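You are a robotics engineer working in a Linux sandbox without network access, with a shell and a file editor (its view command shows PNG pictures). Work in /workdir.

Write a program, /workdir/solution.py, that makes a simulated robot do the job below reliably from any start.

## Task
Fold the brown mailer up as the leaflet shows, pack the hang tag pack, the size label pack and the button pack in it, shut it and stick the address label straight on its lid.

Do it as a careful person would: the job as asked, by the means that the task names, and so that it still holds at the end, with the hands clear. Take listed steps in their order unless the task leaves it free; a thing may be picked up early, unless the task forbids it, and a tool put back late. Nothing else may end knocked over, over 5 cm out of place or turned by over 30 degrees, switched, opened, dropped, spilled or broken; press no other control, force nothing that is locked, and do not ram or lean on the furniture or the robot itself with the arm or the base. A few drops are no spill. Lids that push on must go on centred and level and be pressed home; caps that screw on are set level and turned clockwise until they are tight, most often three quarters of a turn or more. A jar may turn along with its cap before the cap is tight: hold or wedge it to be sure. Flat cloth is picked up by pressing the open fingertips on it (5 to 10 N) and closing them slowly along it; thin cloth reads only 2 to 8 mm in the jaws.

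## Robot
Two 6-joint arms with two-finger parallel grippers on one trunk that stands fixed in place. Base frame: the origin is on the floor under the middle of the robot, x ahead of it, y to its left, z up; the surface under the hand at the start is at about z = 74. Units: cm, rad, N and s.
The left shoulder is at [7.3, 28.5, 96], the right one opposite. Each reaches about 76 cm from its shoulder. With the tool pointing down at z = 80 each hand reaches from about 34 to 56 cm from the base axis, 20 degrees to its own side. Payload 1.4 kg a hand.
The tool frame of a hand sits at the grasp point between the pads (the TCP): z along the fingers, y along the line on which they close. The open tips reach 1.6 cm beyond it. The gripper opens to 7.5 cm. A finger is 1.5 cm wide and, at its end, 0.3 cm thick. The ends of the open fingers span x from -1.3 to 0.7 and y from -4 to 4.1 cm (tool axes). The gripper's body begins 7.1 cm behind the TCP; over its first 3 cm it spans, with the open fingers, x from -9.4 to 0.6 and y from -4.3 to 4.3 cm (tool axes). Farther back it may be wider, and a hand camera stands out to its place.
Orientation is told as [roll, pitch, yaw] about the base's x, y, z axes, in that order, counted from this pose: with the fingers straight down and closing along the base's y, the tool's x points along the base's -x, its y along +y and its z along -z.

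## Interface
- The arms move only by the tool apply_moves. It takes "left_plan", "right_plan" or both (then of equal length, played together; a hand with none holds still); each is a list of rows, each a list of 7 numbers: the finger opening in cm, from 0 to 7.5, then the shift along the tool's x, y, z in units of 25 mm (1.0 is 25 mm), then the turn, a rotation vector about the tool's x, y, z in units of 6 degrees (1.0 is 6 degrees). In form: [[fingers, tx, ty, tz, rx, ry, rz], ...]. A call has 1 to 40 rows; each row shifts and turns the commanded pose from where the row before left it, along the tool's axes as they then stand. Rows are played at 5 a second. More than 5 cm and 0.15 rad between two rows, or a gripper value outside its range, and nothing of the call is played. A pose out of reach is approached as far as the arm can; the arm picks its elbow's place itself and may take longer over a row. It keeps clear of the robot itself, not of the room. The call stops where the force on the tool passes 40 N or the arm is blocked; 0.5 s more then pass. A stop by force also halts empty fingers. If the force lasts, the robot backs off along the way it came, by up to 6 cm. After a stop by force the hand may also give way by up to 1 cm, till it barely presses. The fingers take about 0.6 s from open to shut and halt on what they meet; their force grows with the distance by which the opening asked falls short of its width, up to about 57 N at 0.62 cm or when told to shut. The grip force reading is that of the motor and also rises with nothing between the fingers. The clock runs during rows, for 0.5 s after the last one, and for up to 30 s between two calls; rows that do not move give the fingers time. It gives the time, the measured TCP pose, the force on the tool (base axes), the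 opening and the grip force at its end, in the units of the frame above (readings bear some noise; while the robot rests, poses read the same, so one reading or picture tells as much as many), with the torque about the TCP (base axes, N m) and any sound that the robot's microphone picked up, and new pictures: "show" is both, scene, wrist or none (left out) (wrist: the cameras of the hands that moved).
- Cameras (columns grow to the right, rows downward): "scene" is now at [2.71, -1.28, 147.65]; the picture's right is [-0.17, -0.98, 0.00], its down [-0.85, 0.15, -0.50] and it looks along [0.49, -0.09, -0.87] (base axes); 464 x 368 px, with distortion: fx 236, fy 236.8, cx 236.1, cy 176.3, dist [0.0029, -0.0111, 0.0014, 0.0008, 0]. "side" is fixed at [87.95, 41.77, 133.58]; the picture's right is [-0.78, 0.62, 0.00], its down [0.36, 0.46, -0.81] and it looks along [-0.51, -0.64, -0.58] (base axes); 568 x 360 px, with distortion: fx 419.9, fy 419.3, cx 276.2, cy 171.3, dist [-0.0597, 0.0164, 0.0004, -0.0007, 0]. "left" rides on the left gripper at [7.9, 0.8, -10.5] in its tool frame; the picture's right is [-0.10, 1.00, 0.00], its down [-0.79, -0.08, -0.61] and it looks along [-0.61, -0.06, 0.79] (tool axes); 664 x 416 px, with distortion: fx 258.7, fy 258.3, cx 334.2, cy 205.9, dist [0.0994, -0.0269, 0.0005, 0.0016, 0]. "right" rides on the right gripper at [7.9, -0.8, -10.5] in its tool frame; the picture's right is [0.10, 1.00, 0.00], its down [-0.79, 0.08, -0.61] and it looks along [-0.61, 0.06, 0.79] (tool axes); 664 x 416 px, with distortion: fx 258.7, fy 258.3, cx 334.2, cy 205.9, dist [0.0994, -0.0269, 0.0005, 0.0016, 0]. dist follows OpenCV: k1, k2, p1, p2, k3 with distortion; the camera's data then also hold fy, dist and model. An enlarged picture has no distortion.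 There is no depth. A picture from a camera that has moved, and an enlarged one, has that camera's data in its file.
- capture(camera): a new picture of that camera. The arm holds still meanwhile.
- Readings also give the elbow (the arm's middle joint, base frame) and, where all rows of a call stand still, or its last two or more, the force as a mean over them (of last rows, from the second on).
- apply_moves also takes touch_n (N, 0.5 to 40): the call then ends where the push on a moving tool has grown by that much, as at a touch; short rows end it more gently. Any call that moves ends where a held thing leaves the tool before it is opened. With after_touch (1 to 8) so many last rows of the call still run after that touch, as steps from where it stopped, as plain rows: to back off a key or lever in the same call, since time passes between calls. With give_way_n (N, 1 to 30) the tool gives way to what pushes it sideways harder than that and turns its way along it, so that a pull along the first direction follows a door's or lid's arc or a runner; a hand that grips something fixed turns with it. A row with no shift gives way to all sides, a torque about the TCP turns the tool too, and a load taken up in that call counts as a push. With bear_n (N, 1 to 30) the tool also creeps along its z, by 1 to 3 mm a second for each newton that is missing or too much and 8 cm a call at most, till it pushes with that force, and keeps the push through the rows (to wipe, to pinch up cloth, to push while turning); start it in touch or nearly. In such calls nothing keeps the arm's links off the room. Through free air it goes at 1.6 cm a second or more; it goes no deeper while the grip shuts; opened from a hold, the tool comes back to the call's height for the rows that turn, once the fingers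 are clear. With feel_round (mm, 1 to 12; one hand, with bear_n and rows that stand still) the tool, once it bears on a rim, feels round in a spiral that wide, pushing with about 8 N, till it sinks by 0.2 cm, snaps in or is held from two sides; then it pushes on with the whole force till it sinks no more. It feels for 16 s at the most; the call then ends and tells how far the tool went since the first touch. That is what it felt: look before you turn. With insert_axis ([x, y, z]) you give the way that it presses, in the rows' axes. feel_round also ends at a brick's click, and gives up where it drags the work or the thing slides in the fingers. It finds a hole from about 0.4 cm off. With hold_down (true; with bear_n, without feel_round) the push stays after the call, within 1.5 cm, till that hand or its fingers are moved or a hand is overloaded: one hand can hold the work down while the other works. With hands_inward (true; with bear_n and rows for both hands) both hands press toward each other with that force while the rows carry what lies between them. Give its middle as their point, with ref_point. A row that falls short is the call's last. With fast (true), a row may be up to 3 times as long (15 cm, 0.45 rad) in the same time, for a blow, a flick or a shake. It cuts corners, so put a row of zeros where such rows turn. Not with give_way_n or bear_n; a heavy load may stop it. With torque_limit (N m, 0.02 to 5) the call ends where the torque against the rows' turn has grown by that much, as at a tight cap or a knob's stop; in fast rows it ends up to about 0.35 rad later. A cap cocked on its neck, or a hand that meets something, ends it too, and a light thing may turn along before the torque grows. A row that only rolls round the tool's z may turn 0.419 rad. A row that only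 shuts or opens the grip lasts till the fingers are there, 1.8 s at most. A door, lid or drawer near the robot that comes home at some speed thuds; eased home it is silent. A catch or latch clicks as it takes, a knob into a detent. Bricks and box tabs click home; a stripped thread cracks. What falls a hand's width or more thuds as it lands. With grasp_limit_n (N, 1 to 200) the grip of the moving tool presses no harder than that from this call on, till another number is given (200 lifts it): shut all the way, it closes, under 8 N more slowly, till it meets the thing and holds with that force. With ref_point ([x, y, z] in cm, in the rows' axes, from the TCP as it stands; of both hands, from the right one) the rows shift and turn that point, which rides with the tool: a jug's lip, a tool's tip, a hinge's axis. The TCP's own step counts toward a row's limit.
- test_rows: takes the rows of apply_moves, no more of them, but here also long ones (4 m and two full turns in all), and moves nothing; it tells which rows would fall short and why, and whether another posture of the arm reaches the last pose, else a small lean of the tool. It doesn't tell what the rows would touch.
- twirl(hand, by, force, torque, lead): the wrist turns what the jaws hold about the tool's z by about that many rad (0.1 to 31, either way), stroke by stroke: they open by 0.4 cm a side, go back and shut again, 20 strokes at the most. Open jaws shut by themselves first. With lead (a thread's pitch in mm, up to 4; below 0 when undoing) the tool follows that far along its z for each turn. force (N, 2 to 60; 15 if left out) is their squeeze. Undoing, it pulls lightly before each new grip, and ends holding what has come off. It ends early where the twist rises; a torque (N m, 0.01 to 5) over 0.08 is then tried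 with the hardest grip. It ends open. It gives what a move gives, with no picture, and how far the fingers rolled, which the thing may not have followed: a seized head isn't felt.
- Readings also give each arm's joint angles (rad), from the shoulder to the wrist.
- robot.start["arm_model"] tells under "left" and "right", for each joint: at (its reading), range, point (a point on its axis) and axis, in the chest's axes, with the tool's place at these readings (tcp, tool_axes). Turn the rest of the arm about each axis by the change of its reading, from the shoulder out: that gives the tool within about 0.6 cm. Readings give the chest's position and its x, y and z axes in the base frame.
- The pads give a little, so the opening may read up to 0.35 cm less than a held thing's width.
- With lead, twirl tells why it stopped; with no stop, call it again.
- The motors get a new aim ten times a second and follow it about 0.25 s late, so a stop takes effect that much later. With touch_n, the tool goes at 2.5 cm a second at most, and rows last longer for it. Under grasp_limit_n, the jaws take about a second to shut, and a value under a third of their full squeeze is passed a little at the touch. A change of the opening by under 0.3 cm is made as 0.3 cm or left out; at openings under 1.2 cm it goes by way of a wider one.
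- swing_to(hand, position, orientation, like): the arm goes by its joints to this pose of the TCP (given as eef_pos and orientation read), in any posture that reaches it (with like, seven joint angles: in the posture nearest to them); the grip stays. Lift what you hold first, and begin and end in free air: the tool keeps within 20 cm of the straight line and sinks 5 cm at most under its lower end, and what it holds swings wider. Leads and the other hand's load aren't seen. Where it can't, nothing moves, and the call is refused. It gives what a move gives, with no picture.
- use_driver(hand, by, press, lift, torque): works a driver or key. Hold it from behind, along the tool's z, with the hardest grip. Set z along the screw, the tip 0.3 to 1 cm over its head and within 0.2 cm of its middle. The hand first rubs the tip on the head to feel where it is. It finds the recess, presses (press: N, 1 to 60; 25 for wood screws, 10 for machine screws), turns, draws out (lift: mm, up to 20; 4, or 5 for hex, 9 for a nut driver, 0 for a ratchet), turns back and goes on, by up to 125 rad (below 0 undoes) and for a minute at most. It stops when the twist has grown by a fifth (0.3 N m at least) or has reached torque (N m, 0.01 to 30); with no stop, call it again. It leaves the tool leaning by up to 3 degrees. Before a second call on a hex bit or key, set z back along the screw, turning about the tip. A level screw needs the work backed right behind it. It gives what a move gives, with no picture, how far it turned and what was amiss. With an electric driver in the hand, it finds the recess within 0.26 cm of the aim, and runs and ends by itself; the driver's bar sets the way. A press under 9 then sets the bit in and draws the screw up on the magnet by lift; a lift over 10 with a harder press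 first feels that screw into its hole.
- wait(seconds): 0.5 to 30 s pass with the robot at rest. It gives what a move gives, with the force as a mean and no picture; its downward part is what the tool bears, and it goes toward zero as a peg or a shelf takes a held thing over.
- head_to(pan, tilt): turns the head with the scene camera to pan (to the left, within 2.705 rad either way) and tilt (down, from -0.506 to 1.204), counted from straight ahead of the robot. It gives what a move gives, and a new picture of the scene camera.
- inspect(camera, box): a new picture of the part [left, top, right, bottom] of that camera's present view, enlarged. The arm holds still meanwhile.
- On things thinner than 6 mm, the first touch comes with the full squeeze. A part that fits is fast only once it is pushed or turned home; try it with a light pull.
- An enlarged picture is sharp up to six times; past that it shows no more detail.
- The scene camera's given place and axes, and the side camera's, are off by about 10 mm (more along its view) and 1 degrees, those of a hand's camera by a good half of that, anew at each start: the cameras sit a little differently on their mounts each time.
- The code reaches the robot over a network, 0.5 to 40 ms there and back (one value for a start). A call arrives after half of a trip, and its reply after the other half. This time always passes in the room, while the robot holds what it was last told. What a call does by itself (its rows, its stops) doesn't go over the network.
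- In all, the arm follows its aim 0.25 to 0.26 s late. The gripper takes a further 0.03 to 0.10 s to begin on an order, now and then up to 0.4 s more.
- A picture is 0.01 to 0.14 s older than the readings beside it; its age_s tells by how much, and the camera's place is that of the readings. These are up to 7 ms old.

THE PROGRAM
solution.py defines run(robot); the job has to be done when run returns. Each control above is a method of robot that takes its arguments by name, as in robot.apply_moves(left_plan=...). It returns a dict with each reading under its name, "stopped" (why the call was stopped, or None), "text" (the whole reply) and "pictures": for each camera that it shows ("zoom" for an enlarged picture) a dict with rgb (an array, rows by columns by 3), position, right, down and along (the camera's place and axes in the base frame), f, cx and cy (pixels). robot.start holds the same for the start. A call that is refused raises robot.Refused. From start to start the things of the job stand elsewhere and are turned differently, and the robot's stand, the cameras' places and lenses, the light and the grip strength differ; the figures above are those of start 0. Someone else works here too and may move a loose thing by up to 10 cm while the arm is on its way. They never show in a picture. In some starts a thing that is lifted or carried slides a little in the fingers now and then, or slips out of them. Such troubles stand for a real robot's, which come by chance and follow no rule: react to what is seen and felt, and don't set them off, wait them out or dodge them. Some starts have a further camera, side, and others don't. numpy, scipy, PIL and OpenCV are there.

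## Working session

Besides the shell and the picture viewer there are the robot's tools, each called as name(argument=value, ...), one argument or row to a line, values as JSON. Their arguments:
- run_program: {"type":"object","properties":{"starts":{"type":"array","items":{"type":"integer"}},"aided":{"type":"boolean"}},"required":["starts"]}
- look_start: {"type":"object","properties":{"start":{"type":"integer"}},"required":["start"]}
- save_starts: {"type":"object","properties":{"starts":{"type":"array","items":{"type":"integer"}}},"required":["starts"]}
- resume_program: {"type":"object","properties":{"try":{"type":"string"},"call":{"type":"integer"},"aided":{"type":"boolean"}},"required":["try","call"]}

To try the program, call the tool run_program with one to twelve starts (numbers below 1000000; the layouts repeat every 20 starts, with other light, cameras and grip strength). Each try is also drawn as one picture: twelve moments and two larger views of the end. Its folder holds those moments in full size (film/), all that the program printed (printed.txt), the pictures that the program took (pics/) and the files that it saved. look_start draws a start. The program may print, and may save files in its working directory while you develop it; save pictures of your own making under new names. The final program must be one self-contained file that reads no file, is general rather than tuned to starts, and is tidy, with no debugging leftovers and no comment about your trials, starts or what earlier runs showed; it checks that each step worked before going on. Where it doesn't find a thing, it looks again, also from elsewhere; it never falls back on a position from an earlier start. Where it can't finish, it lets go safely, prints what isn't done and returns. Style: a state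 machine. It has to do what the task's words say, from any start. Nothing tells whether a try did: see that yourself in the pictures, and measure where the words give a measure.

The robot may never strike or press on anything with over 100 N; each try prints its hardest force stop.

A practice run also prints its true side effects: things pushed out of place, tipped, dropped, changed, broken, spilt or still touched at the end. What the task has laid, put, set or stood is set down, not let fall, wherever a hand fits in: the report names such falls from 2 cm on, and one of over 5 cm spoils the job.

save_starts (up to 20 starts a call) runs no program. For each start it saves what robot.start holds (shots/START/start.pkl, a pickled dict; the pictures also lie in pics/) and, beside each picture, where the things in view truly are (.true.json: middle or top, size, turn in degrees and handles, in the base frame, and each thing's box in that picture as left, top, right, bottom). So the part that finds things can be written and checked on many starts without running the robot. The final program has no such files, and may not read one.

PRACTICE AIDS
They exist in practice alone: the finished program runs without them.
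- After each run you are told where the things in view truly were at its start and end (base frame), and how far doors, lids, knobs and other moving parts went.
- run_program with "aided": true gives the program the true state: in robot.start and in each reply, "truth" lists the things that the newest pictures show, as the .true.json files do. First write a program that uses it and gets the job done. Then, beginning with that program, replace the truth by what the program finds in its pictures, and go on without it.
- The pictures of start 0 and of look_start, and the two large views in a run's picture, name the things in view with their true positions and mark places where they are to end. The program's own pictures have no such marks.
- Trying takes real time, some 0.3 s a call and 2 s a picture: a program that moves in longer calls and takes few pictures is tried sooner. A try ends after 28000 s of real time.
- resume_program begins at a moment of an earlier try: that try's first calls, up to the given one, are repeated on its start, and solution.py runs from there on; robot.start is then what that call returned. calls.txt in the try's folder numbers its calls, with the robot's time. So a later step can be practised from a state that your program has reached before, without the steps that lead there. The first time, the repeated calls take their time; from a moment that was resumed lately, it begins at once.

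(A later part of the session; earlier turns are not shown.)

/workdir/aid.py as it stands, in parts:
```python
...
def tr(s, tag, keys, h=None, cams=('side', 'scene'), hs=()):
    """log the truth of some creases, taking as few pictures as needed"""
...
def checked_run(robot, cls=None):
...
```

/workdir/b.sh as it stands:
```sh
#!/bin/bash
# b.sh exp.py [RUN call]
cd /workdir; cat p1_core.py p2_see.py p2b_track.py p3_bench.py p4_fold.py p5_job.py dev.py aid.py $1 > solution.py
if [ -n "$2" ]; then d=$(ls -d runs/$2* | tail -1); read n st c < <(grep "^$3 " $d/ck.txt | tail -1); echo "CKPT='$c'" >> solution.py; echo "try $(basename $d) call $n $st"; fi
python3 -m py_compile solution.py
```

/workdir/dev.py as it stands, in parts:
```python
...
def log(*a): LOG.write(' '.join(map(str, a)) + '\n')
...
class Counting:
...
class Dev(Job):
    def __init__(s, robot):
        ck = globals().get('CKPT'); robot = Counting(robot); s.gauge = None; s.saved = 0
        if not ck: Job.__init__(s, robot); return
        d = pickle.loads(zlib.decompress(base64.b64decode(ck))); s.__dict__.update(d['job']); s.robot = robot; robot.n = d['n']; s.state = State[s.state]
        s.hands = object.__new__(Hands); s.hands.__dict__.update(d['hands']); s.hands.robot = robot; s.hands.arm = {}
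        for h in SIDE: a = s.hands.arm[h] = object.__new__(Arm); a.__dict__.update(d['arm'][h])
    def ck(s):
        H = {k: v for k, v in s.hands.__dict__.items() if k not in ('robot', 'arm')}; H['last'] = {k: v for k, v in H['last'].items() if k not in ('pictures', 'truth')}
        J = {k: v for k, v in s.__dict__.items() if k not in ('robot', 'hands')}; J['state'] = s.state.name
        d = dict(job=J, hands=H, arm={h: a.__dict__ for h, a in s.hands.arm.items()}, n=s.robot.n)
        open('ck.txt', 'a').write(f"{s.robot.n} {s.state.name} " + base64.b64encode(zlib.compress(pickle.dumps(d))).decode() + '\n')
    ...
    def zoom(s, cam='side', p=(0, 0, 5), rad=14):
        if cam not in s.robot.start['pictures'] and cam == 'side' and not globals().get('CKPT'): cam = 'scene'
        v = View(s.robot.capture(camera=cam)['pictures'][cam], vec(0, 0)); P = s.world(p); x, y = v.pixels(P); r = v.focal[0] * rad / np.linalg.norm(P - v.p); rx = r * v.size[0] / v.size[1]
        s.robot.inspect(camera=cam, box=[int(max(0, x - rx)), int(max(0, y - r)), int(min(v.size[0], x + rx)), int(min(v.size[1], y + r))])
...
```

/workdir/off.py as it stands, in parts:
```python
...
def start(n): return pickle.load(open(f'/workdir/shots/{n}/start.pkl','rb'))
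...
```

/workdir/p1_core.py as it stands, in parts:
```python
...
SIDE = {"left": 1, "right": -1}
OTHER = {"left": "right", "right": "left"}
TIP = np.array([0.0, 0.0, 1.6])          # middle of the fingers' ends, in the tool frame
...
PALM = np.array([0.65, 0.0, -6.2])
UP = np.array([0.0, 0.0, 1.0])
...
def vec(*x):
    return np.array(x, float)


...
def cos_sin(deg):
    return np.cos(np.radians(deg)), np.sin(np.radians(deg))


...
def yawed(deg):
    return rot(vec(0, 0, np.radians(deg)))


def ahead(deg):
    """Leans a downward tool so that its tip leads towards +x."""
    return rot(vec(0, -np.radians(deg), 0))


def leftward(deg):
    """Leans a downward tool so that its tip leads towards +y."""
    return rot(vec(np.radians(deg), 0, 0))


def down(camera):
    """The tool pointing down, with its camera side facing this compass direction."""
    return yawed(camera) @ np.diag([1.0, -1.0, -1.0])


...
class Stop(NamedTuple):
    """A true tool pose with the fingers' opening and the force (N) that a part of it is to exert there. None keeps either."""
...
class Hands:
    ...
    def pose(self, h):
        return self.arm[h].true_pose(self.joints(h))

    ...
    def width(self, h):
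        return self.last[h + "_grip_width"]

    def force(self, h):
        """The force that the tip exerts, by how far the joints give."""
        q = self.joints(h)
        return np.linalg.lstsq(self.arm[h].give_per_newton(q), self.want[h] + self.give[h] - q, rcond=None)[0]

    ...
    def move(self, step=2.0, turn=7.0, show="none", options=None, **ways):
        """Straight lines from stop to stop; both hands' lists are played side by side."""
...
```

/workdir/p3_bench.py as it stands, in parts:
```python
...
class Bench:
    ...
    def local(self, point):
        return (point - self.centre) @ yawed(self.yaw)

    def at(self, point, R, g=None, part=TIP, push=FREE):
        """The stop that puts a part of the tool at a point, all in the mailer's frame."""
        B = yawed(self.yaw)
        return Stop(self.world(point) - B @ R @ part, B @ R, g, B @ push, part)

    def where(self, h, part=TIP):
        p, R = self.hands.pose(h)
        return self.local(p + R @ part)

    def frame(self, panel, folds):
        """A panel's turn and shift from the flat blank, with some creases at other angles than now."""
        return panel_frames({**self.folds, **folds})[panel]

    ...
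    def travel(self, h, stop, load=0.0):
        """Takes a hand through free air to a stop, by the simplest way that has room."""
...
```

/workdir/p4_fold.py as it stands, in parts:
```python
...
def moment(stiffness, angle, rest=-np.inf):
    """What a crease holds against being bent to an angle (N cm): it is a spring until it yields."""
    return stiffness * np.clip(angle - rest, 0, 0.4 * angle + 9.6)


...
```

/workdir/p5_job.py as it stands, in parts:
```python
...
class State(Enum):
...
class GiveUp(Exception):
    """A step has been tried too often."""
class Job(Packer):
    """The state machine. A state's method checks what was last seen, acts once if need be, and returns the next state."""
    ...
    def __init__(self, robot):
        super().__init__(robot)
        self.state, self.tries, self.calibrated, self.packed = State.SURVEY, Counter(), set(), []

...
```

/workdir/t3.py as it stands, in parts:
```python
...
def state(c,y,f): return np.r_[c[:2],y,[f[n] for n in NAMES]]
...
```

```bash
cd /workdir && for s in 100 102 111 114 107 113 117; do echo == $s; grep -n -A14 -m1 "hold_back_up" runs/104_start$s/log.txt | cut -c1-260; grep -B1 -m1 "hold_back_up" runs/104_start$s/log.txt | head -1 | cut -c1-260; done
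```

```text
== 100
60:- 475 hold_back_up
61-- 491 roll_wall right
62-   STOP 496 stopped in row 7 (right hand): the held thing left the tool; the commanded pose is now the measured one
63-   STOP 500 stopped in row 4 (right hand): the held thing left the tool; the commanded pose is now the measured one
64-   STOP 501 stopped in row 5 (right hand): the arm was blocked; the commanded pose is now the measured one
65-PRINT While locking the side walls: stopped in row 5 (right hand): the arm was blocked; the commanded pose is now the measured one
66-- 501 recover
67-   STOP 502 stopped in row 1 (right hand): the held thing left the tool; the commanded pose is now the measured one
68-  LOOK 516 t=775 [39.5 -4.5] 0 TILT 39 | pred base=0 lid=0 tuck=1 lfe=84 | front=75 back=86 lfe=83 lbe=84 lo=41 lt=2 li=33 rfe=84 rbe=86 ro=51 rt=26 ri=71 | share 0.33 0.33 WRONG rt=85/26 ri=95/71 ro=90/51 [40.8 -4.4] -5
69-PRINT While looking again: the mailer is not clearly seen
70-  LOOK 520 t=789 [39.5 -4.5] 0 TILT 39 | pred base=0 lid=0 tuck=1 lfe=84 | front=75 back=86 lfe=83 lbe=84 lo=41 lt=2 li=33 rfe=84 rbe=86 ro=51 rt=26 ri=71 | share 0.35 0.35 WRONG rt=85/26 ri=95/71 ro=90/51 [40.8 -4.4] -5
71-PRINT While looking again: the mailer is not clearly seen
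72-  LOOK 524 t=804 [39.5 -4.5] 0 TILT 39 | pred base=0 lid=0 tuck=1 lfe=84 | front=75 back=86 lfe=83 lbe=84 lo=41 lt=2 li=33 rfe=84 rbe=86 ro=51 rt=26 ri=71 | share 0.33 0.33 WRONG rt=85/26 ri=95/71 ro=90/51 [40.8 -4.4] -5
73-PRINT While looking again: the mailer is not clearly seen
74-  LOOK 528 t=818 [39.5 -4.5] 0 TILT 39 | pred base=0 lid=0 tuck=1 lfe=84 | front=75 back=86 lfe=83 lbe=84 lo=41 lt=2 li=33 rfe=84 rbe=86 ro=51 rt=26 ri=71 | share 0.33 0.33 WRONG rt=85/26 ri=95/71 ro=90/51 [40.8 -4.4] -5
  LOOK 475 t=716 [36.7 -5. ] -0  | pred lo=42 li=38 | front=78 lfe=84 lbe=84 lo=43 lt=2 li=33 rfe=84 rbe=86 ro=42 ri=34 | share 0.96
== 102
65:- 506 hold_back_up
66-- 522 roll_wall right
67-   STOP 530 stopped in row 2 (right hand): the held thing left the tool; the commanded pose is now the measured one
68-   STOP 532 stopped in row 3 (right hand): the held thing left the tool; the commanded pose is now the measured one
69-  LOOK 562 t=851 [39.5 -4.5] 0 TILT 27 | pred back=86 ro=90 rt=85 ri=95 | front=81 back=86 tuck=2 lfe=83 lbe=85 lo=42 li=32 rfe=84 rbe=86 ro=51 rt=39 ri=69 | share 0.28 0.31 WRONG rt=85/39 ri=95/69 ro=90/51 [40.2 -4.7] -3
70-PRINT While locking the side walls: the mailer is not clearly seen
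71-- 562 recover
72-  LOOK 566 t=864 [39.5 -4.5] 0 TILT 27 | pred base=0 lid=1 tuck=2 lfe=83 | front=81 back=86 tuck=2 lfe=83 lbe=85 lo=42 li=32 rfe=84 rbe=86 ro=51 rt=39 ri=69 | share 0.29 0.29 WRONG rt=85/39 ri=95/69 ro=90/51 [40.2 -4.7] -3
73-PRINT While looking again: the mailer is not clearly seen
74-  LOOK 570 t=880 [39.5 -4.5] 0 TILT 27 | pred base=0 lid=1 tuck=2 lfe=83 | front=81 back=86 tuck=2 lfe=83 lbe=85 lo=42 li=32 rfe=84 rbe=86 ro=51 rt=39 ri=69 | share 0.29 0.29 WRONG rt=85/39 ri=95/69 ro=90/51 [40.2 -4.7] -3
75-PRINT While looking again: the mailer is not clearly seen
76-  LOOK 574 t=896 [39.5 -4.5] 0 TILT 27 | pred base=0 lid=1 tuck=2 lfe=83 | front=81 back=86 tuck=2 lfe=83 lbe=85 lo=42 li=32 rfe=84 rbe=86 ro=51 rt=39 ri=69 | share 0.28 0.28 WRONG rt=85/39 ri=95/69 ro=90/51 [40.2 -4.7] -3
77-PRINT While looking again: the mailer is not clearly seen
78-  LOOK 578 t=914 [39.5 -4.5] 0 TILT 27 | pred base=0 lid=1 tuck=2 lfe=83 | front=81 back=86 tuck=2 lfe=83 lbe=85 lo=42 li=32 rfe=84 rbe=86 ro=51 rt=39 ri=69 | share 0.29 0.29 WRONG rt=85/39 ri=95/69 ro=90/51 [40.2 -4.7] -3
79-PRINT While looking again: the mailer is not clearly seen
  LOOK 506 t=764 [35.7 -3.4] 1  | pred lo=42 li=41 | front=79 back=-2 tuck=2 lfe=84 lbe=85 lo=43 li=32 rfe=84 rbe=86 ro=42 ri=32 | share 0.94
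== 111
77:- 578 hold_back_up
78-- 594 roll_wall right
79-   STOP 599 stopped in row 7 (right hand): the held thing left the tool; the commanded pose is now the measured one
80-   STOP 603 stopped in row 5 (right hand): the arm was blocked; the commanded pose is now the measured one
81-PRINT While locking the side walls: stopped in row 5 (right hand): the arm was blocked; the commanded pose is now the measured one
82-- 603 recover
83-  LOOK 617 t=916 [39.5 -4.5] 0 TILT 40 | pred base=0 lid=-0 tuck=2 lfe=84 | front=75 back=86 tuck=2 lfe=83 lbe=83 lo=42 lt=6 li=27 rfe=83 rbe=85 ro=51 rt=24 ri=72 | share 0.31 0.31 WRONG rt=85/24 ri=95/72 ro=90/51 li=33/27 [39.4 -4.6] -6
84-PRINT While looking again: the mailer is not clearly seen
85-  LOOK 621 t=932 [39.5 -4.5] 0 TILT 40 | pred base=0 lid=-0 tuck=2 lfe=84 | front=75 back=86 tuck=2 lfe=83 lbe=83 lo=42 lt=6 li=27 rfe=83 rbe=85 ro=51 rt=24 ri=72 | share 0.27 0.27 WRONG rt=85/24 ri=95/72 ro=90/51 li=33/27 [39.4 -4.6] -6
86-PRINT While looking again: the mailer is not clearly seen
87-  LOOK 625 t=949 [39.5 -4.5] 0 TILT 40 | pred base=0 lid=-0 tuck=2 lfe=84 | front=75 back=86 tuck=2 lfe=83 lbe=83 lo=42 lt=6 li=27 rfe=83 rbe=85 ro=51 rt=24 ri=72 | share 0.25 0.25 WRONG rt=85/24 ri=95/72 ro=90/51 li=33/27 [39.4 -4.6] -6
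88-PRINT While looking again: the mailer is not clearly seen
89-  LOOK 629 t=969 [39.5 -4.5] 0 TILT 40 | pred base=0 lid=-0 tuck=2 lfe=84 | front=75 back=86 tuck=2 lfe=83 lbe=83 lo=42 lt=6 li=27 rfe=83 rbe=85 ro=51 rt=24 ri=72 | share 0.26 0.26 WRONG rt=85/24 ri=95/72 ro=90/51 li=33/27 [39.4 -4.6] -6
90-PRINT While looking again: the mailer is not clearly seen
91-  LOOK 633 t=987 [39.5 -4.5] 0 TILT 40 | pred base=0 lid=-0 tuck=2 lfe=84 | front=75 back=86 tuck=2 lfe=83 lbe=83 lo=42 lt=6 li=27 rfe=83 rbe=85 ro=51 rt=24 ri=72 | share 0.28 0.28 WRONG rt=85/24 ri=95/72 ro=90/51 li=33/27 [39.4 -4.6] -6
  LOOK 578 t=857 [38.  -4.7] 2  | pred lo=42 li=30 | front=78 tuck=2 lfe=84 lbe=83 lo=43 lt=6 li=27 rfe=83 rbe=85 ro=43 rt=2 ri=31 | share 0.97
== 114
58:- 461 hold_back_up
59-- 477 roll_wall right
60-   STOP 482 stopped in row 7 (right hand): the held thing left the tool; the commanded pose is now the measured one
61-   STOP 483 stopped in row 2 (right hand): the held thing left the tool; the commanded pose is now the measured one
62-   STOP 488 stopped in row 6 (right hand): the held thing left the tool; the commanded pose is now the measured one
63-   STOP 492 stopped in row 2 (right hand): the force on the tool passed its limit at 40 N (the readings are from after the stop); the commanded pose is now the measured one
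64-PRINT While locking the side walls: stopped in row 2 (right hand): the force on the tool passed its limit at 40 N (the readings are from after the stop); the commanded pose is now the measured one
65-- 492 recover
66-  LOOK 506 t=757 [39.5 -4.5] 0 TILT 41 | pred base=0 lid=1 tuck=1 lfe=85 | front=75 back=86 lfe=83 lbe=83 lo=42 lt=6 li=31 rfe=84 rbe=86 ro=51 rt=29 ri=72 | share 0.26 0.26 WRONG rt=85/29 ri=95/72 ro=90/51 [40.1 -5. ] -5
67-PRINT While looking again: the mailer is not clearly seen
68-  LOOK 510 t=771 [39.5 -4.5] 0 TILT 41 | pred base=0 lid=1 tuck=1 lfe=85 | front=75 back=86 lfe=83 lbe=83 lo=42 lt=6 li=31 rfe=84 rbe=86 ro=51 rt=29 ri=72 | share 0.26 0.26 WRONG rt=85/29 ri=95/72 ro=90/51 [40.1 -5. ] -5
69-PRINT While looking again: the mailer is not clearly seen
70-  LOOK 514 t=786 [39.5 -4.5] 0 TILT 41 | pred base=0 lid=1 tuck=1 lfe=85 | front=75 back=86 lfe=83 lbe=83 lo=42 lt=6 li=31 rfe=84 rbe=86 ro=51 rt=29 ri=72 | share 0.27 0.27 WRONG rt=85/29 ri=95/72 ro=90/51 [40.1 -5. ] -5
71-PRINT While looking again: the mailer is not clearly seen
72-  LOOK 518 t=799 [39.5 -4.5] 0 TILT 41 | pred base=0 lid=1 tuck=1 lfe=85 | front=75 back=86 lfe=83 lbe=83 lo=42 lt=6 li=31 rfe=84 rbe=86 ro=51 rt=29 ri=72 | share 0.26 0.26 WRONG rt=85/29 ri=95/72 ro=90/51 [40.1 -5. ] -5
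  LOOK 461 t=690 [37.1 -4.6] 1  | pred lo=42 li=36 | front=78 lfe=84 lbe=83 lo=43 lt=6 li=31 rfe=84 rbe=86 ro=43 ri=35 | share 0.93
== 107
97:- 624 hold_back_up
98-- 640 roll_wall right
99-   STOP 645 stopped in row 7 (right hand): the held thing left the tool; the commanded pose is now the measured one
100-   STOP 649 stopped in row 6 (right hand): the held thing left the tool; the commanded pose is now the measured one
101-   STOP 650 stopped in row 2 (right hand): the held thing left the tool; the commanded pose is now the measured one
102-  LOOK 681 t=979 [39.5 -4.5] 0 TILT 44 | pred back=86 ro=90 rt=85 ri=95 | front=80 back=86 lfe=84 lbe=73 lo=34 lt=4 li=29 rfe=84 rbe=86 ro=51 rt=38 ri=70 | share 0.10 0.21 WRONG rt=85/38 ri=95/70 ro=90/51 lo=43/34 [40.9 -5. ] -4
103-PRINT While locking the side walls: the mailer is not clearly seen
104-- 681 recover
105-  LOOK 685 t=997 [39.5 -4.5] 0 TILT 44 | pred base=0 lid=1 tuck=1 lfe=84 | front=80 back=86 lfe=84 lbe=73 lo=34 lt=4 li=29 rfe=84 rbe=86 ro=51 rt=38 ri=70 | share 0.20 0.20 WRONG rt=85/38 ri=95/70 ro=90/51 lo=43/34 [40.9 -5. ] -4
106-PRINT While looking again: the mailer is not clearly seen
107-  LOOK 689 t=1015 [39.5 -4.5] 0 TILT 44 | pred base=0 lid=1 tuck=1 lfe=84 | front=80 back=86 lfe=84 lbe=73 lo=34 lt=4 li=29 rfe=84 rbe=86 ro=51 rt=38 ri=70 | share 0.19 0.19 WRONG rt=85/38 ri=95/70 ro=90/51 lo=43/34 [40.9 -5. ] -4
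108-PRINT While looking again: the mailer is not clearly seen
109-  LOOK 693 t=1032 [39.5 -4.5] 0 TILT 44 | pred base=0 lid=1 tuck=1 lfe=84 | front=80 back=86 lfe=84 lbe=73 lo=34 lt=4 li=29 rfe=84 rbe=86 ro=51 rt=38 ri=70 | share 0.21 0.21 WRONG rt=85/38 ri=95/70 ro=90/51 lo=43/34 [40.9 -5. ] -4
110-PRINT While looking again: the mailer is not clearly seen
111-  LOOK 697 t=1049 [39.5 -4.5] 0 TILT 44 | pred base=0 lid=1 tuck=1 lfe=84 | front=80 back=86 lfe=84 lbe=73 lo=34 lt=4 li=29 rfe=84 rbe=86 ro=51 rt=38 ri=70 | share 0.20 0.20 WRONG rt=85/38 ri=95/70 ro=90/51 lo=43/34 [40.9 -5. ] -4
  LOOK 624 t=892 [36.5 -4.1] 0  | pred lo=42 li=32 | front=78 lfe=84 lbe=72 lo=43 lt=4 li=30 rfe=84 rbe=86 ro=42 ri=35 | share 0.95
== 113
74:- 552 hold_back_up
75-- 568 roll_wall right
76-   STOP 576 stopped in row 6 (right hand): the held thing left the tool; the commanded pose is now the measured one
77-   STOP 577 stopped in row 3 (right hand): the held thing left the tool; the commanded pose is now the measured one
78-   SOUND 590 heard: click, click
79-  LOOK 604 t=892 [40.2 -5. ] -1  | pred back=86 ro=90 rt=85 ri=95 | front=89 back=89 lfe=83 lbe=85 lo=42 li=35 rfe=90 rbe=90 ro=90 rt=85 ri=95 | share 0.94
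80-- 604 pinch_wall right
81-- 609 roll_wall left
82-   STOP 617 stopped in row 2 (left hand): the held thing left the tool; the commanded pose is now the measured one
83-   SOUND 622 heard: click, click
84-  LOOK 636 t=938 [40.4 -5.1] -2  | pred back=89 lo=90 lt=85 li=95 | front=89 back=89 lfe=90 lbe=90 lo=90 lt=87 li=98 rfe=90 rbe=90 ro=90 rt=83 ri=96 | share 0.95
85-   packs htp [ 28. -34.] 1 slp [ 51. -34.] 0 bp [ 51. -23.] 1
86-- 646 pack hang tag pack 180.50073988095696 0 0
87-- 646 take_pack hang tag pack 180.50073988095696 0
88-  LOOK 667 t=977 [40.3 -5.1] -2  | pred  | front=89 back=89 lfe=90 lbe=90 lo=90 lt=87 li=98 rfe=90 rbe=90 ro=90 rt=83 ri=96 | share 0.94
  LOOK 552 t=812 [35.7 -3.6] 2  | pred lo=42 li=37 | front=78 back=-2 lid=2 lfe=83 lbe=82 lo=43 li=35 rfe=84 rbe=85 ro=42 ri=32 | share 0.94
== 117
91:- 669 hold_back_up
92-- 685 roll_wall right
93-   STOP 690 stopped in row 6 (right hand): the held thing left the tool; the commanded pose is now the measured one
94-   STOP 692 stopped in row 6 (right hand): the held thing left the tool; the commanded pose is now the measured one
95-   STOP 695 stopped in row 2 (right hand): the held thing left the tool; the commanded pose is now the measured one
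96-   SOUND 704 heard: click, click
97-  LOOK 718 t=1060 [40.9 -4.8] 1  | pred back=86 ro=90 rt=85 ri=95 | front=89 back=88 lfe=83 lbe=83 lo=41 lt=2 li=32 rfe=90 rbe=90 ro=90 rt=83 ri=96 | share 0.92
98-- 718 pinch_wall right
99-- 723 roll_wall left
100-   STOP 731 stopped in row 3 (left hand): the held thing left the tool; the commanded pose is now the measured one
101-   SOUND 736 heard: click, click
102-  LOOK 750 t=1108 [41. -5.] 0  | pred back=88 lo=90 lt=85 li=95 | front=89 back=88 lid=2 lfe=90 lbe=90 lo=90 lt=86 li=98 rfe=90 rbe=90 ro=90 rt=82 ri=98 | share 0.94
103-   packs htp [ 56. -31.] 135 slp [ 47. -36.] 10 bp [ 29. -34.] 0
104-- 760 pack hang tag pack 135.3692161514507 0 0
105-- 760 take_pack hang tag pack 135.3692161514507 0
  LOOK 669 t=987 [37.2 -4.2] 3  | pred lo=42 li=37 | front=81 lfe=84 lbe=82 lo=43 lt=2 li=32 rfe=84 rbe=84 ro=40 rt=2 ri=45 | share 0.95
```

```bash
cd /workdir && sed -n 1,110p p2_see.py
```

```text
# ---------------------------------------------------------------- the mailer's shape

def both_sides(half):
    return half + [(u, -v) for u, v in half[::-1]]


def panel_table():
    """name: (parent, point on the crease, crease axis, outline), all on the flat blank."""
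    notch = [(-11.85 + 1.05 * s, 1.05 * c) for c, s in map(cos_sin, (90, 60, 30, 0))]
    corner = [(26.0 + 2.45 * s, 4.8 + 2.45 * c) for c, s in map(cos_sin, (0, 22, 45, 68, 90))]
    panels = {
        "base": (None, (0, 0), (0, 1), both_sides([(-5.67, 8.83), (5.67, 8.83)])),
        "front": ("base", (-5.67, 0), (0, 1), both_sides(notch + [(-11.85, 8.5), (-5.67, 8.5)])),
        "back": ("base", (5.67, 0), (0, -1), both_sides([(5.67, 8.5), (11.97, 8.5)])),
        "lid": ("back", (11.97, 0), (0, -1), both_sides([(11.97, 7.66), (22.9, 7.66)])),
        "tuck": ("lid", (22.95, 0), (0, -1), both_sides([(22.95, 7.25)] + corner)),
    }
    ear = [(5.98, 8.5), (5.98, 13.4), (6.3, 13.65), (10.15, 13.65), (11.5, 11.3), (11.75, 8.5)]
    inner = [(5.35, 15.81), (5.1, 21.8), (4.05, 21.8), (3.9, 22.1), (2.1, 22.1), (1.9, 21.8)]
    wing = [(12.15, 7.66), (12.4, 8.6), (12.8, 9.6), (13.5, 10.6), (15.0, 12.0), (16.7, 13.0), (20.3, 13.0), (22.25, 7.66)]
    for side, s in SIDE.items():
        for name, parent, crease, outline in (
                ("front ear", "front", 8.5, [(-u, v) for u, v in ear]),
                ("back ear", "back", 8.5, ear),
                ("outer", "base", 8.83, [(-5.8, 8.83), (-5.8, 15.1), (5.8, 15.1), (5.8, 8.83)]),
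                ("top", side + " outer", 15.14, [(-5.4, 15.14), (-5.4, 15.81), (5.4, 15.81), (5.4, 15.14)]),
                ("inner", side + " top", 15.81, inner + [(-u, v) for u, v in inner[::-1]]),
                ("wing", "lid", 7.66, wing)):
            panels[f"{side} {name}"] = (parent, (0, s * crease), (s, 0), [(u, s * v) for u, v in outline])
    return panels


PANELS = panel_table()
CARD, WALL_TOP, LID_TOP = 0.3, 6.65, 6.4
GRID, GRID_ORIGIN = 20, vec(22, 30)      # cells per cm, and the base's middle, in maps of the flat blank


def panel_frames(folds):
    """Each panel's turn and shift from the flat blank to where the creases' angles put it."""
    frames = {"base": (np.eye(3), np.zeros(3))}
    for name, (parent, point, axis, _) in PANELS.items():
        if parent:
            (R, t), pivot = frames[parent], vec(*point, CARD / 2)
            turn = rot(vec(*axis, 0) * np.radians(folds[name]))
            frames[name] = R @ turn, t + R @ (pivot - turn @ pivot)
    return frames


def outline_map():
    """Signed distance from the flat blank's outline, negative inside."""
    inside = np.zeros((60 * GRID, 60 * GRID), np.uint8)
    for *_, outline in PANELS.values():
        cv2.fillPoly(inside, [np.round((np.array(outline) + GRID_ORIGIN) * GRID).astype(np.int32)], 1)
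    inside = cv2.morphologyEx(inside, cv2.MORPH_CLOSE, np.ones((7, 7)))
    signed = cv2.distanceTransform(1 - inside, cv2.DIST_L2, 5) - cv2.distanceTransform(inside, cv2.DIST_L2, 5)
    return cv2.GaussianBlur(signed / GRID, (0, 0), 1)


def filled(outline, spacing):
    """Points all over a panel."""
    corners = np.array(outline, np.float32)
    grid = np.mgrid[-12:29:spacing, -22:22.5:spacing].reshape(2, -1).T
    rim = [np.linspace(a, b, int(np.linalg.norm(b - a) / spacing) + 2) for a, b in zip(corners, np.roll(corners, 1, 0))]
    points = np.vstack(rim + [[p] for p in grid if cv2.pointPolygonTest(corners, tuple(p), False) > 0])
    return np.c_[points, np.full(len(points), CARD / 2)]


OUTLINE = outline_map()
PANEL_POINTS = {name: filled(outline, 1.2) for name, (*_, outline) in PANELS.items()}


# ---------------------------------------------------------------- pictures

CARD_TINT = vec(0.43, 0.19)              # ln(R/B) and ln(R/G), over those of the table


def sample(image, xy):
    flat = xy.reshape(xy.shape[0], -1, 2).astype(np.float32)
    out = cv2.remap(image, flat[..., 0], flat[..., 1], cv2.INTER_LINEAR, borderMode=cv2.BORDER_REPLICATE)
    return out.reshape(xy.shape[:-1] + image.shape[2:])


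class View:
    """A picture with its camera's pose, as brightness and tint relative to the table."""

    def __init__(self, picture, white=None):
        self.rgb = picture["rgb"]
        self.size = vec(self.rgb.shape[1], self.rgb.shape[0])
        self.p = vec(*picture["position"])
        self.R = Rotation.from_matrix(np.array([picture["right"], picture["down"], picture["along"]]).T).as_matrix()
        self.focal = vec(picture["f"], picture.get("fy", picture["f"]))
        self.middle = vec(picture["cx"], picture["cy"])
        self.lens = vec(*picture.get("dist", [0] * 5))
        log = np.log(cv2.GaussianBlur(self.rgb.astype(np.float32), (0, 0), 0.8) + 4)
        self.light = log.mean(-1)
        tint = np.stack([log[..., 0] - log[..., 2], log[..., 0] - log[..., 1]], -1)
        self.white = self.table_tint(tint) if white is None else white
        self.tint = (tint - self.white).astype(np.float32)

    def table_tint(self, tint):
        spots = np.mgrid[30:60:0.5, -40:20:0.5, TABLE:TABLE + 1].reshape(3, -1).T
        pixels = self.pixels(spots[self.shows(spots)])
        light, tint = sample(self.light, pixels), sample(tint, pixels)
        tint = tint[light > np.percentile(light, 60)]
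        return np.median(tint[tint[:, 0] < np.percentile(tint[:, 0], 10) + 0.15], 0)

    def pixels(self, points, pose=None):
        p, R = pose or (self.p, self.R)
        d = (points - p) @ R
```

```bash
cd /workdir && ls runs/104_start100 | head -50 | tr '\n' ' '; echo; sed -n 488,503p runs/104_start100/calls.txt | cut -c1-300; echo; sed -n 520,545p runs/104_start102/calls.txt | cut -c1-200
```

```text
calls.txt ck.txt d0109_look.pkl d0122_look.pkl d0135_look.pkl d0148_look.pkl d0161_look.pkl d0174_look.pkl d0187_look.pkl d0200_look.pkl d0213_look.pkl d0226_look.pkl d0239_look.pkl d0251_look.pkl d0263_look.pkl d0276_look.pkl d0289_look.pkl d0301_look.pkl d0313_look.pkl d0326_look.pkl d0339_look.pkl d0352_look.pkl d0365_look.pkl d0378_look.pkl d0396_look.pkl d0416_look.pkl d0435_look.pkl d0455_look.pkl d0475_look.pkl d0516_look.pkl d0520_look.pkl d0524_look.pkl d0528_look.pkl d0532_look.pkl d0536_look.pkl d0540_look.pkl d0544_look.pkl d0548_look.pkl d0552_look.pkl d0556_look.pkl d0560_look.pkl d0564_look.pkl d0568_look.pkl d0572_look.pkl film film.png log.txt pics printed.txt solution.py 
488 734.6 s apply_moves
489 737.2 s apply_moves
490 737.9 s swing_to
491 740.5 s apply_moves
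492 742.6 s apply_moves
493 743.4 s swing_to
494 745.5 s apply_moves
495 748.0 s apply_moves
496 750.6 s apply_moves
497 751.6 s apply_moves
498 754.0 s apply_moves
499 755.4 s apply_moves
500 757.0 s apply_moves
501 759.0 s apply_moves
502 759.6 s apply_moves
503 760.3 s apply_moves

520 785.6 s apply_moves
521 786.4 s swing_to
522 789.0 s apply_moves
523 791.4 s apply_moves
524 792.2 s swing_to
525 794.3 s apply_moves
526 797.0 s apply_moves
527 799.5 s apply_moves
528 801.8 s apply_moves
529 802.8 s apply_moves
530 804.2 s apply_moves
531 805.9 s apply_moves
532 807.5 s apply_moves
533 809.0 s apply_moves
534 810.2 s apply_moves
535 811.9 s apply_moves
536 813.6 s apply_moves
537 815.3 s apply_moves
538 816.5 s apply_moves
539 818.4 s apply_moves
540 819.6 s apply_moves
541 821.5 s apply_moves
542 822.7 s apply_moves
543 824.8 s apply_moves
544 826.0 s apply_moves
545 828.1 s apply_moves
```

```bash
cd /workdir && python3 - <<'E'
import re
s=open('dev.py').read()
s=s.replace("""ck = globals().get('CKPT'); robot = Counting(robot); s.gauge = None; s.saved = 0
        if not ck: Job.__init__(s, robot); return
        d = pickle.loads(zlib.decompress(base64.b64decode(ck))); s.__dict__.update(d['job']); s.robot = robot; robot.n = d['n']; s.state = State[s.state]
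""","""ck = globals().get('CKPT'); robot = Counting(robot); s.gauge = None; s.saved = 0
        if not ck or robot.start['time_s'] < 1: Job.__init__(s, robot); return
        d = min((pickle.loads(zlib.decompress(base64.b64decode(c))) for c in ck), key=lambda d: abs(d['hands']['last']['time_s'] - robot.start['time_s']) + abs(vec(*d['hands']['last']['right_eef_pos']) - robot.start['right_eef_pos']).sum())
        s.__dict__.update(d['job']); s.robot = robot; robot.n = d['n']; s.state = State[s.state]; s.held = {h: (n, Stop(*x)) for h, (n, x) in s.held.items()}
        log('RESUME', d['n'], d['hands']['last']['time_s'], robot.start['time_s'])
""")
s=s.replace("J['state'] = s.state.name","J['state'] = s.state.name; J['held'] = {h: (n, tuple(x)) for h, (n, x) in s.held.items()}")
open('dev.py','w').write(s)
open('b.sh','w').write('''#!/bin/bash
# b.sh exp.py [RUN call]...
cd /workdir; cat p1_core.py p2_see.py p2b_track.py p3_bench.py p4_fold.py p5_job.py dev.py aid.py $1 > solution.py; shift
echo "CKPT=[]" >> solution.py
while [ -n "$1" ]; do d=$(ls -d runs/$1* | tail -1); read n st c < <(grep "^$2 " $d/ck.txt | tail -1); echo "CKPT+=['$c']" >> solution.py; echo "try $(basename $d) call $n $st"; shift 2; done
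python3 -m py_compile solution.py
''')
E
for s in 100 102 111 114 107 113 117 109; do python3 - <<E
import pickle,glob
print($s, [f.split('_')[-1] for f in glob.glob('runs/104_start$s/pics/000_*png')])
E
done; ls runs/104_start100/pics | head -5
cat > x.py <<'E'
TESTROWS = 0
class X(Checked):
    def see(s, tag, h, pic=False):
        s.tr(tag, [h + ' outer', h + ' top', h + ' inner'], h, cams=('side', 'scene'), hs=(h,))
        p, R = s.hands.pose(h); B = yawed(s.yaw); g = s.hands.width(h)
        log('        tips', *[s.local(p + R @ vec(0.3, k * g / 2, 1.6)).round(2) for k in (1, -1)], 'palm', s.where(h, PALM).round(2), 'y', (R[:, 1] @ B).round(2), 'holder', s.where(OTHER[h]).round(2), (s.hands.force(OTHER[h]) @ B).round(0))
        if pic: s.zoom('scene', (0, 8.5 * SIDE[h], 4), 9)
    def roll_wall(self, h):
        hands, s, forward = self.hands, SIDE[h], ahead(46) @ down(180)
        outer0, top0, inner0 = (self.folds[f"{h} {name}"] for name in ("outer", "top", "inner"))

        def rolling(outer, top, inner, radius, gap=0.2, off=0.0, load=1):
            outer, top, inner = max(outer, outer0), max(top, top0), max(inner, inner0)
            folds = {h + " outer": outer, h + " top": top, h + " inner": inner}
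            (Q, t), (P, c) = self.frame(h + " inner", folds), self.frame(h + " outer", folds)
            lead = Q @ vec(2.7, s * (15.81 + radius), 0) + t
            across = lead - (P @ vec(2.7, s * 13.13, -gap) + c)
            lean = np.clip(np.degrees(np.arctan2(across[2], -s * across[1])), 0, np.interp(outer, [45, 85], [38, 56]))
            g = np.clip(np.hypot(across[1], max(across[2], 0)), 1.3, 5)
            on_inner = moment(0.24, inner, inner0 - 3) / radius
            on_outer = max(0, 0.255 * (outer - outer0) - on_inner * (radius + 7 * cos_sin(top + inner)[0])) / 4.3 * (outer > 85)
            push = load * (on_inner * Q[:, 2] + on_outer * P[:, 2])
            push[0] = 0.2 * abs(push[1])
            log('     plan', outer, top, inner, 'lead', lead.round(2), 'lean %.0f g %.2f' % (lean, g), push.round(1))
            return self.at(lead - off * Q[:, 2], leftward(-s * lean) @ forward, g, vec(0.3, -s * g / 2, 1.6), push)

        def astride(z, g, force=0, v=8.5, u=2.7):
            return self.at((u, s * v, z), forward, g, TIP, -force * UP)._replace(part=PALM)

        self.ck(); self.see('start', h, 1)
        clear = rolling(0, 0, 0, 2.4, off=2.8, load=0)
        self.travel(h, clear._replace(p=clear.p + yawed(self.yaw) @ vec(-3, 3 * s, 7)))
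        self.move(h, [clear._replace(p=clear.p + yawed(self.yaw) @ vec(-2, 2.5 * s, 1)), clear, rolling(0, 0, 0, 2.4, load=0)])
        self.see('touch', h)
        self.move(h, [rolling(*x) for x in ((55, 3, inner0 + 3, 2.4), (70, 6, inner0 + 10, 2.5), (85, 8, 60, 2.6), (88, 10, 74, 2.7), (89, 12, 88, 2.8))])
        self.see('r88', h, 1)
        for x in ((89, 12, 105, 2.9), (89, 12, 122, 3), (89, 20, 132, 3.2)):
            self.move(h, rolling(*x, gap=0.1)); self.see(f'r{x[2]}', h, 1)
        for z, g, n in ((3.6, 2, 0), (3.1, 1.6, 0), (2.7, 1.3, 0), (2.2, 1.3, 8), (1.9, 1.3, 12)):
            self.move(h, astride(z, g, n, 9.1 - g / 2 if z > 2 else 8.5)); self.see(f'a{z}', h, 1)
        self.move(h, [Stop(*hands.pose(h), 1.3, -24 * UP, PALM)] * 3); self.see('p24', h, 1)
        raise GiveUp('exp')
    def free_hands(s): pass
    def recover(s): raise GiveUp('trouble')
def run(robot): checked_run(robot, X)
E
./b.sh x.py 104_start100 475 104_start114 461 104_start102 506
```

```text
100 ['scene.png', 'left.png', 'right.png', 'side.png']
102 ['scene.png', 'left.png', 'right.png', 'side.png']
111 ['scene.png', 'left.png', 'right.png', 'side.png']
114 ['scene.png', 'left.png', 'right.png', 'side.png']
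107 ['scene.png', 'left.png', 'right.png', 'side.png']
113 ['scene.png', 'left.png', 'right.png', 'side.png']
117 ['scene.png', 'left.png', 'right.png', 'side.png']
109 ['scene.png', 'left.png', 'right.png', 'side.png']
000_left.json
000_left.png
000_right.json
000_right.png
000_scene.json
try 104_start100 call 475 SIDE_WALLS
try 104_start114 call 461 SIDE_WALLS
try 104_start102 call 506 SIDE_WALLS
```

resume_program(
  try="104_start100",
  call=475,
  aided=true,
)

```text
start 100: the program ran to its end; ended at 761 s after 67 calls; force stops 0; side effects: parcel left back ear is still touched; parcel right side is still touched; parcel right inner is still touched; parcel right roll is still touched; picture: runs/105_start100/film.png
truly, at the start (base frame, cm): brown mailer middle [36.6, -10.0, 74.1], turned -100.0 degrees; hang tag pack middle [48.3, -44.8, 74.8], turned -17.0 degrees; brown mailer inside top [37.0, -10.1, 74.3], turned -100.0 degrees; size label pack middle [51.9, -33.3, 74.8], turned 96.0 degrees; button pack middle [41.6, -34.4, 74.8], turned -129.0 degrees; address label middle [55.2, 16.0, 81.5], turned -66.0 degrees; brown mailer left front ear middle [30.0, 2.4, 74.1], turned to -0.0 degrees (shut 90.0, open 0.0); brown mailer front wall middle [28.0, -8.4, 74.1], turned to 0.0 degrees (shut 90.0, open 0.0); brown mailer left outer wall middle [38.8, 1.8, 74.1], turned to -0.0 degrees (shut 90.0, open 0.0); brown mailer left wall top middle [39.4, 5.2, 74.1], turned to 0.0 degrees (shut 90.0, open 0.0); brown mailer left inner wall middle [40.0, 8.6, 74.1], turned to 0.0 degrees (shut 90.0, open 0.0); brown mailer right wall top middle [33.8, -25.2, 74.1], turned to 0.0 degrees (shut 90.0, open 0.0); brown mailer right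 inner wall middle [33.2, -28.6, 74.1], turned to 0.0 degrees (shut 90.0, open 0.0); brown mailer right outer wall middle [34.4, -21.8, 74.1], turned to -0.0 degrees (shut 90.0, open 0.0); brown mailer right front ear middle [26.1, -19.3, 74.1], turned to -0.0 degrees (shut 90.0, open 0.0); brown mailer left back ear middle [47.1, -0.7, 74.1], turned to 0.0 degrees (shut 90.0, open 0.0)
truly, at the end (base frame, cm): brown mailer middle [41.1, -5.7, 74.1], turned -90.0 degrees; hang tag pack middle [48.3, -44.8, 74.8], turned -17.0 degrees; brown mailer inside top [41.5, -5.7, 74.3], turned -90.0 degrees; size label pack middle [51.9, -33.3, 74.8], turned 96.0 degrees; button pack middle [41.6, -34.4, 74.8], turned -129.0 degrees; address label middle [55.2, 16.0, 81.5], turned -66.0 degrees; brown mailer right back ear middle [44.3, -14.2, 77.3], turned to 90.0 degrees (shut 90.0, open 0.0); brown mailer left back ear middle [44.4, 2.7, 77.3], turned to 90.6 degrees (shut 90.0, open 0.0); brown mailer right outer wall middle [41.0, -14.5, 77.3], turned to 90.4 degrees (shut 90.0, open 0.0); brown mailer right inner wall middle [41.0, -13.6, 77.8], turned to 123.1 degrees (shut 90.0, open 0.0); brown mailer right wall top middle [41.0, -14.2, 80.7], turned to 50.2 degrees (shut 90.0, open 0.0); brown mailer left outer wall middle [41.1, 5.5, 76.3], turned to 41.5 degrees (shut 90.0, open 0.0); brown mailer right front ear middle [37.3, -14.2, 77.5], turned to 89.9 degrees (shut 90.0, open 0.0); brown mailer left front ear middle [37.4, 3.1, 77.5], turned to 83.5 degrees (shut 90.0, open 0.0); brown mailer left wall top middle [41.2, 8.1, 78.6], turned to 2.2 degrees (shut 90.0, open 0.0); brown mailer left inner wall middle [41.2, 9.0, 81.8], turned to 33.0 degrees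 (shut 90.0, open 0.0)
truly, parts that move: brown mailer left front ear turns from 90 (shut) to 0 (open) degrees: -0 at the start, -21.7 to 93 on the way, 83.5 at the end; brown mailer front wall turns from 90 (shut) to 0 (open) degrees: 0 at the start, 0 to 144.5 on the way, 77.5 at the end; brown mailer left outer wall turns from 90 (shut) to 0 (open) degrees: -0 at the start, -0.3 to 91 on the way, 41.5 at the end; brown mailer left wall top turns from 90 (shut) to 0 (open) degrees: 0 at the start, -0.2 to 14.5 on the way, 2.2 at the end; brown mailer left inner wall turns from 90 (shut) to 0 (open) degrees: 0 at the start, -0.5 to 75.6 on the way, 33 at the end; brown mailer right wall top turns from 90 (shut) to 0 (open) degrees: 0 at the start, -0.4 to 50.2 on the way, 50.2 at the end; brown mailer right inner wall turns from 90 (shut) to 0 (open) degrees: 0 at the start, 0 to 128.4 on the way, 123.1 at the end; brown mailer right outer wall turns from 90 (shut) to 0 (open) degrees: -0 at the start, -0.1 to 90.5 on the way, 90.4 at the end
```

resume_program(
  try="104_start102",
  call=506,
  aided=true,
)

```text
start 102: the program ran to its end; ended at 813 s after 68 calls; force stops 0; side effects: parcel left back ear is still touched; parcel right side is still touched; parcel right inner is still touched; parcel right roll is still touched; picture: runs/106_start102/film.png
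truly, at the start (base frame, cm): brown mailer middle [25.5, -2.3, 74.1], turned -96.0 degrees; hang tag pack middle [39.0, -32.9, 74.8], turned 47.0 degrees; brown mailer inside top [25.9, -2.3, 74.3], turned -96.0 degrees; size label pack middle [52.4, -30.7, 74.8], turned -74.0 degrees; button pack middle [24.0, -33.9, 74.8], turned -62.0 degrees; address label middle [46.4, 27.2, 81.5], turned -109.0 degrees; brown mailer left outer wall middle [26.8, 9.6, 74.1], turned to -0.0 degrees (shut 90.0, open 0.0); brown mailer back wall middle [34.3, -3.2, 74.1], turned to -0.0 degrees (shut 90.0, open 0.0); brown mailer right inner wall middle [23.6, -21.1, 74.1], turned to 0.0 degrees (shut 90.0, open 0.0); brown mailer right back ear middle [33.0, -14.1, 74.1], turned to 0.0 degrees (shut 90.0, open 0.0); brown mailer left back ear middle [35.3, 7.7, 74.1], turned to 0.0 degrees (shut 90.0, open 0.0); brown mailer right wall top middle [23.9, -17.7, 74.1], turned to 0.0 degrees (shut 90.0, open 0.0); brown mailer left wall top middle [27.2, 13.1, 74.1], turned to 0.0 degrees (shut 90.0, open 0.0); brown mailer front wall middle [16.8, -1.4, 74.1], turned to 0.0 degrees (shut 90.0, open 0.0); brown mailer right outer wall middle [24.3, -14.2, 74.1], turned to -0.0 degrees (shut 90.0, open 0.0); brown mailer left front ear middle [18.1, 9.5, 74.1], turned to -0.0 degrees (shut 90.0, open 0.0)
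truly, at the end (base frame, cm): brown mailer middle [39.4, -5.2, 74.1], turned -93.0 degrees; hang tag pack middle [33.9, -35.0, 74.8], turned -1.0 degrees; brown mailer inside top [39.8, -5.2, 74.3], turned -93.0 degrees; size label pack middle [52.4, -30.7, 74.8], turned -74.0 degrees; button pack middle [24.0, -33.9, 74.8], turned -62.0 degrees; address label middle [46.4, 27.2, 81.5], turned -109.0 degrees; brown mailer right back ear middle [42.2, -13.8, 77.2], turned to 89.8 degrees (shut 90.0, open 0.0); brown mailer left back ear middle [43.0, 3.1, 77.2], turned to 92.1 degrees (shut 90.0, open 0.0); brown mailer right outer wall middle [39.0, -14.0, 77.3], turned to 90.3 degrees (shut 90.0, open 0.0); brown mailer right inner wall middle [39.0, -13.1, 77.8], turned to 119.8 degrees (shut 90.0, open 0.0); brown mailer left outer wall middle [39.8, 6.0, 76.3], turned to 42.1 degrees (shut 90.0, open 0.0); brown mailer right wall top middle [39.0, -13.7, 80.7], turned to 54.5 degrees (shut 90.0, open 0.0); brown mailer left front ear middle [36.1, 3.7, 77.5], turned to 83.6 degrees (shut 90.0, open 0.0); brown mailer left wall top middle [40.0, 8.6, 78.6], turned to 1.2 degrees (shut 90.0, open 0.0); brown mailer right front ear middle [35.3, -13.5, 77.5], turned to 89.8 degrees (shut 90.0, open 0.0); brown mailer left inner wall middle [40.0, 9.6, 81.8], turned to 31.7 degrees (shut 90.0, open 0.0)
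truly, parts that move: brown mailer left outer wall turns from 90 (shut) to 0 (open) degrees: -0 at the start, -0.2 to 91.2 on the way, 42.1 at the end; brown mailer back wall turns from 90 (shut) to 0 (open) degrees: -0 at the start, -0.1 to 88 on the way, 88 at the end; brown mailer right inner wall turns from 90 (shut) to 0 (open) degrees: 0 at the start, -0.4 to 128.5 on the way, 119.8 at the end; brown mailer right back ear turns from 90 (shut) to 0 (open) degrees: 0 at the start, 0 to 161.9 on the way, 89.8 at the end; brown mailer left back ear turns from 90 (shut) to 0 (open) degrees: 0 at the start, 0 to 165.2 on the way, 92.1 at the end; brown mailer right wall top turns from 90 (shut) to 0 (open) degrees: 0 at the start, -0.4 to 54.5 on the way, 54.5 at the end; brown mailer left wall top turns from 90 (shut) to 0 (open) degrees: 0 at the start, -0.3 to 13.6 on the way, 1.2 at the end; brown mailer front wall turns from 90 (shut) to 0 (open) degrees: 0 at the start, 0 to 146.9 on the way, 78.8 at the end
```

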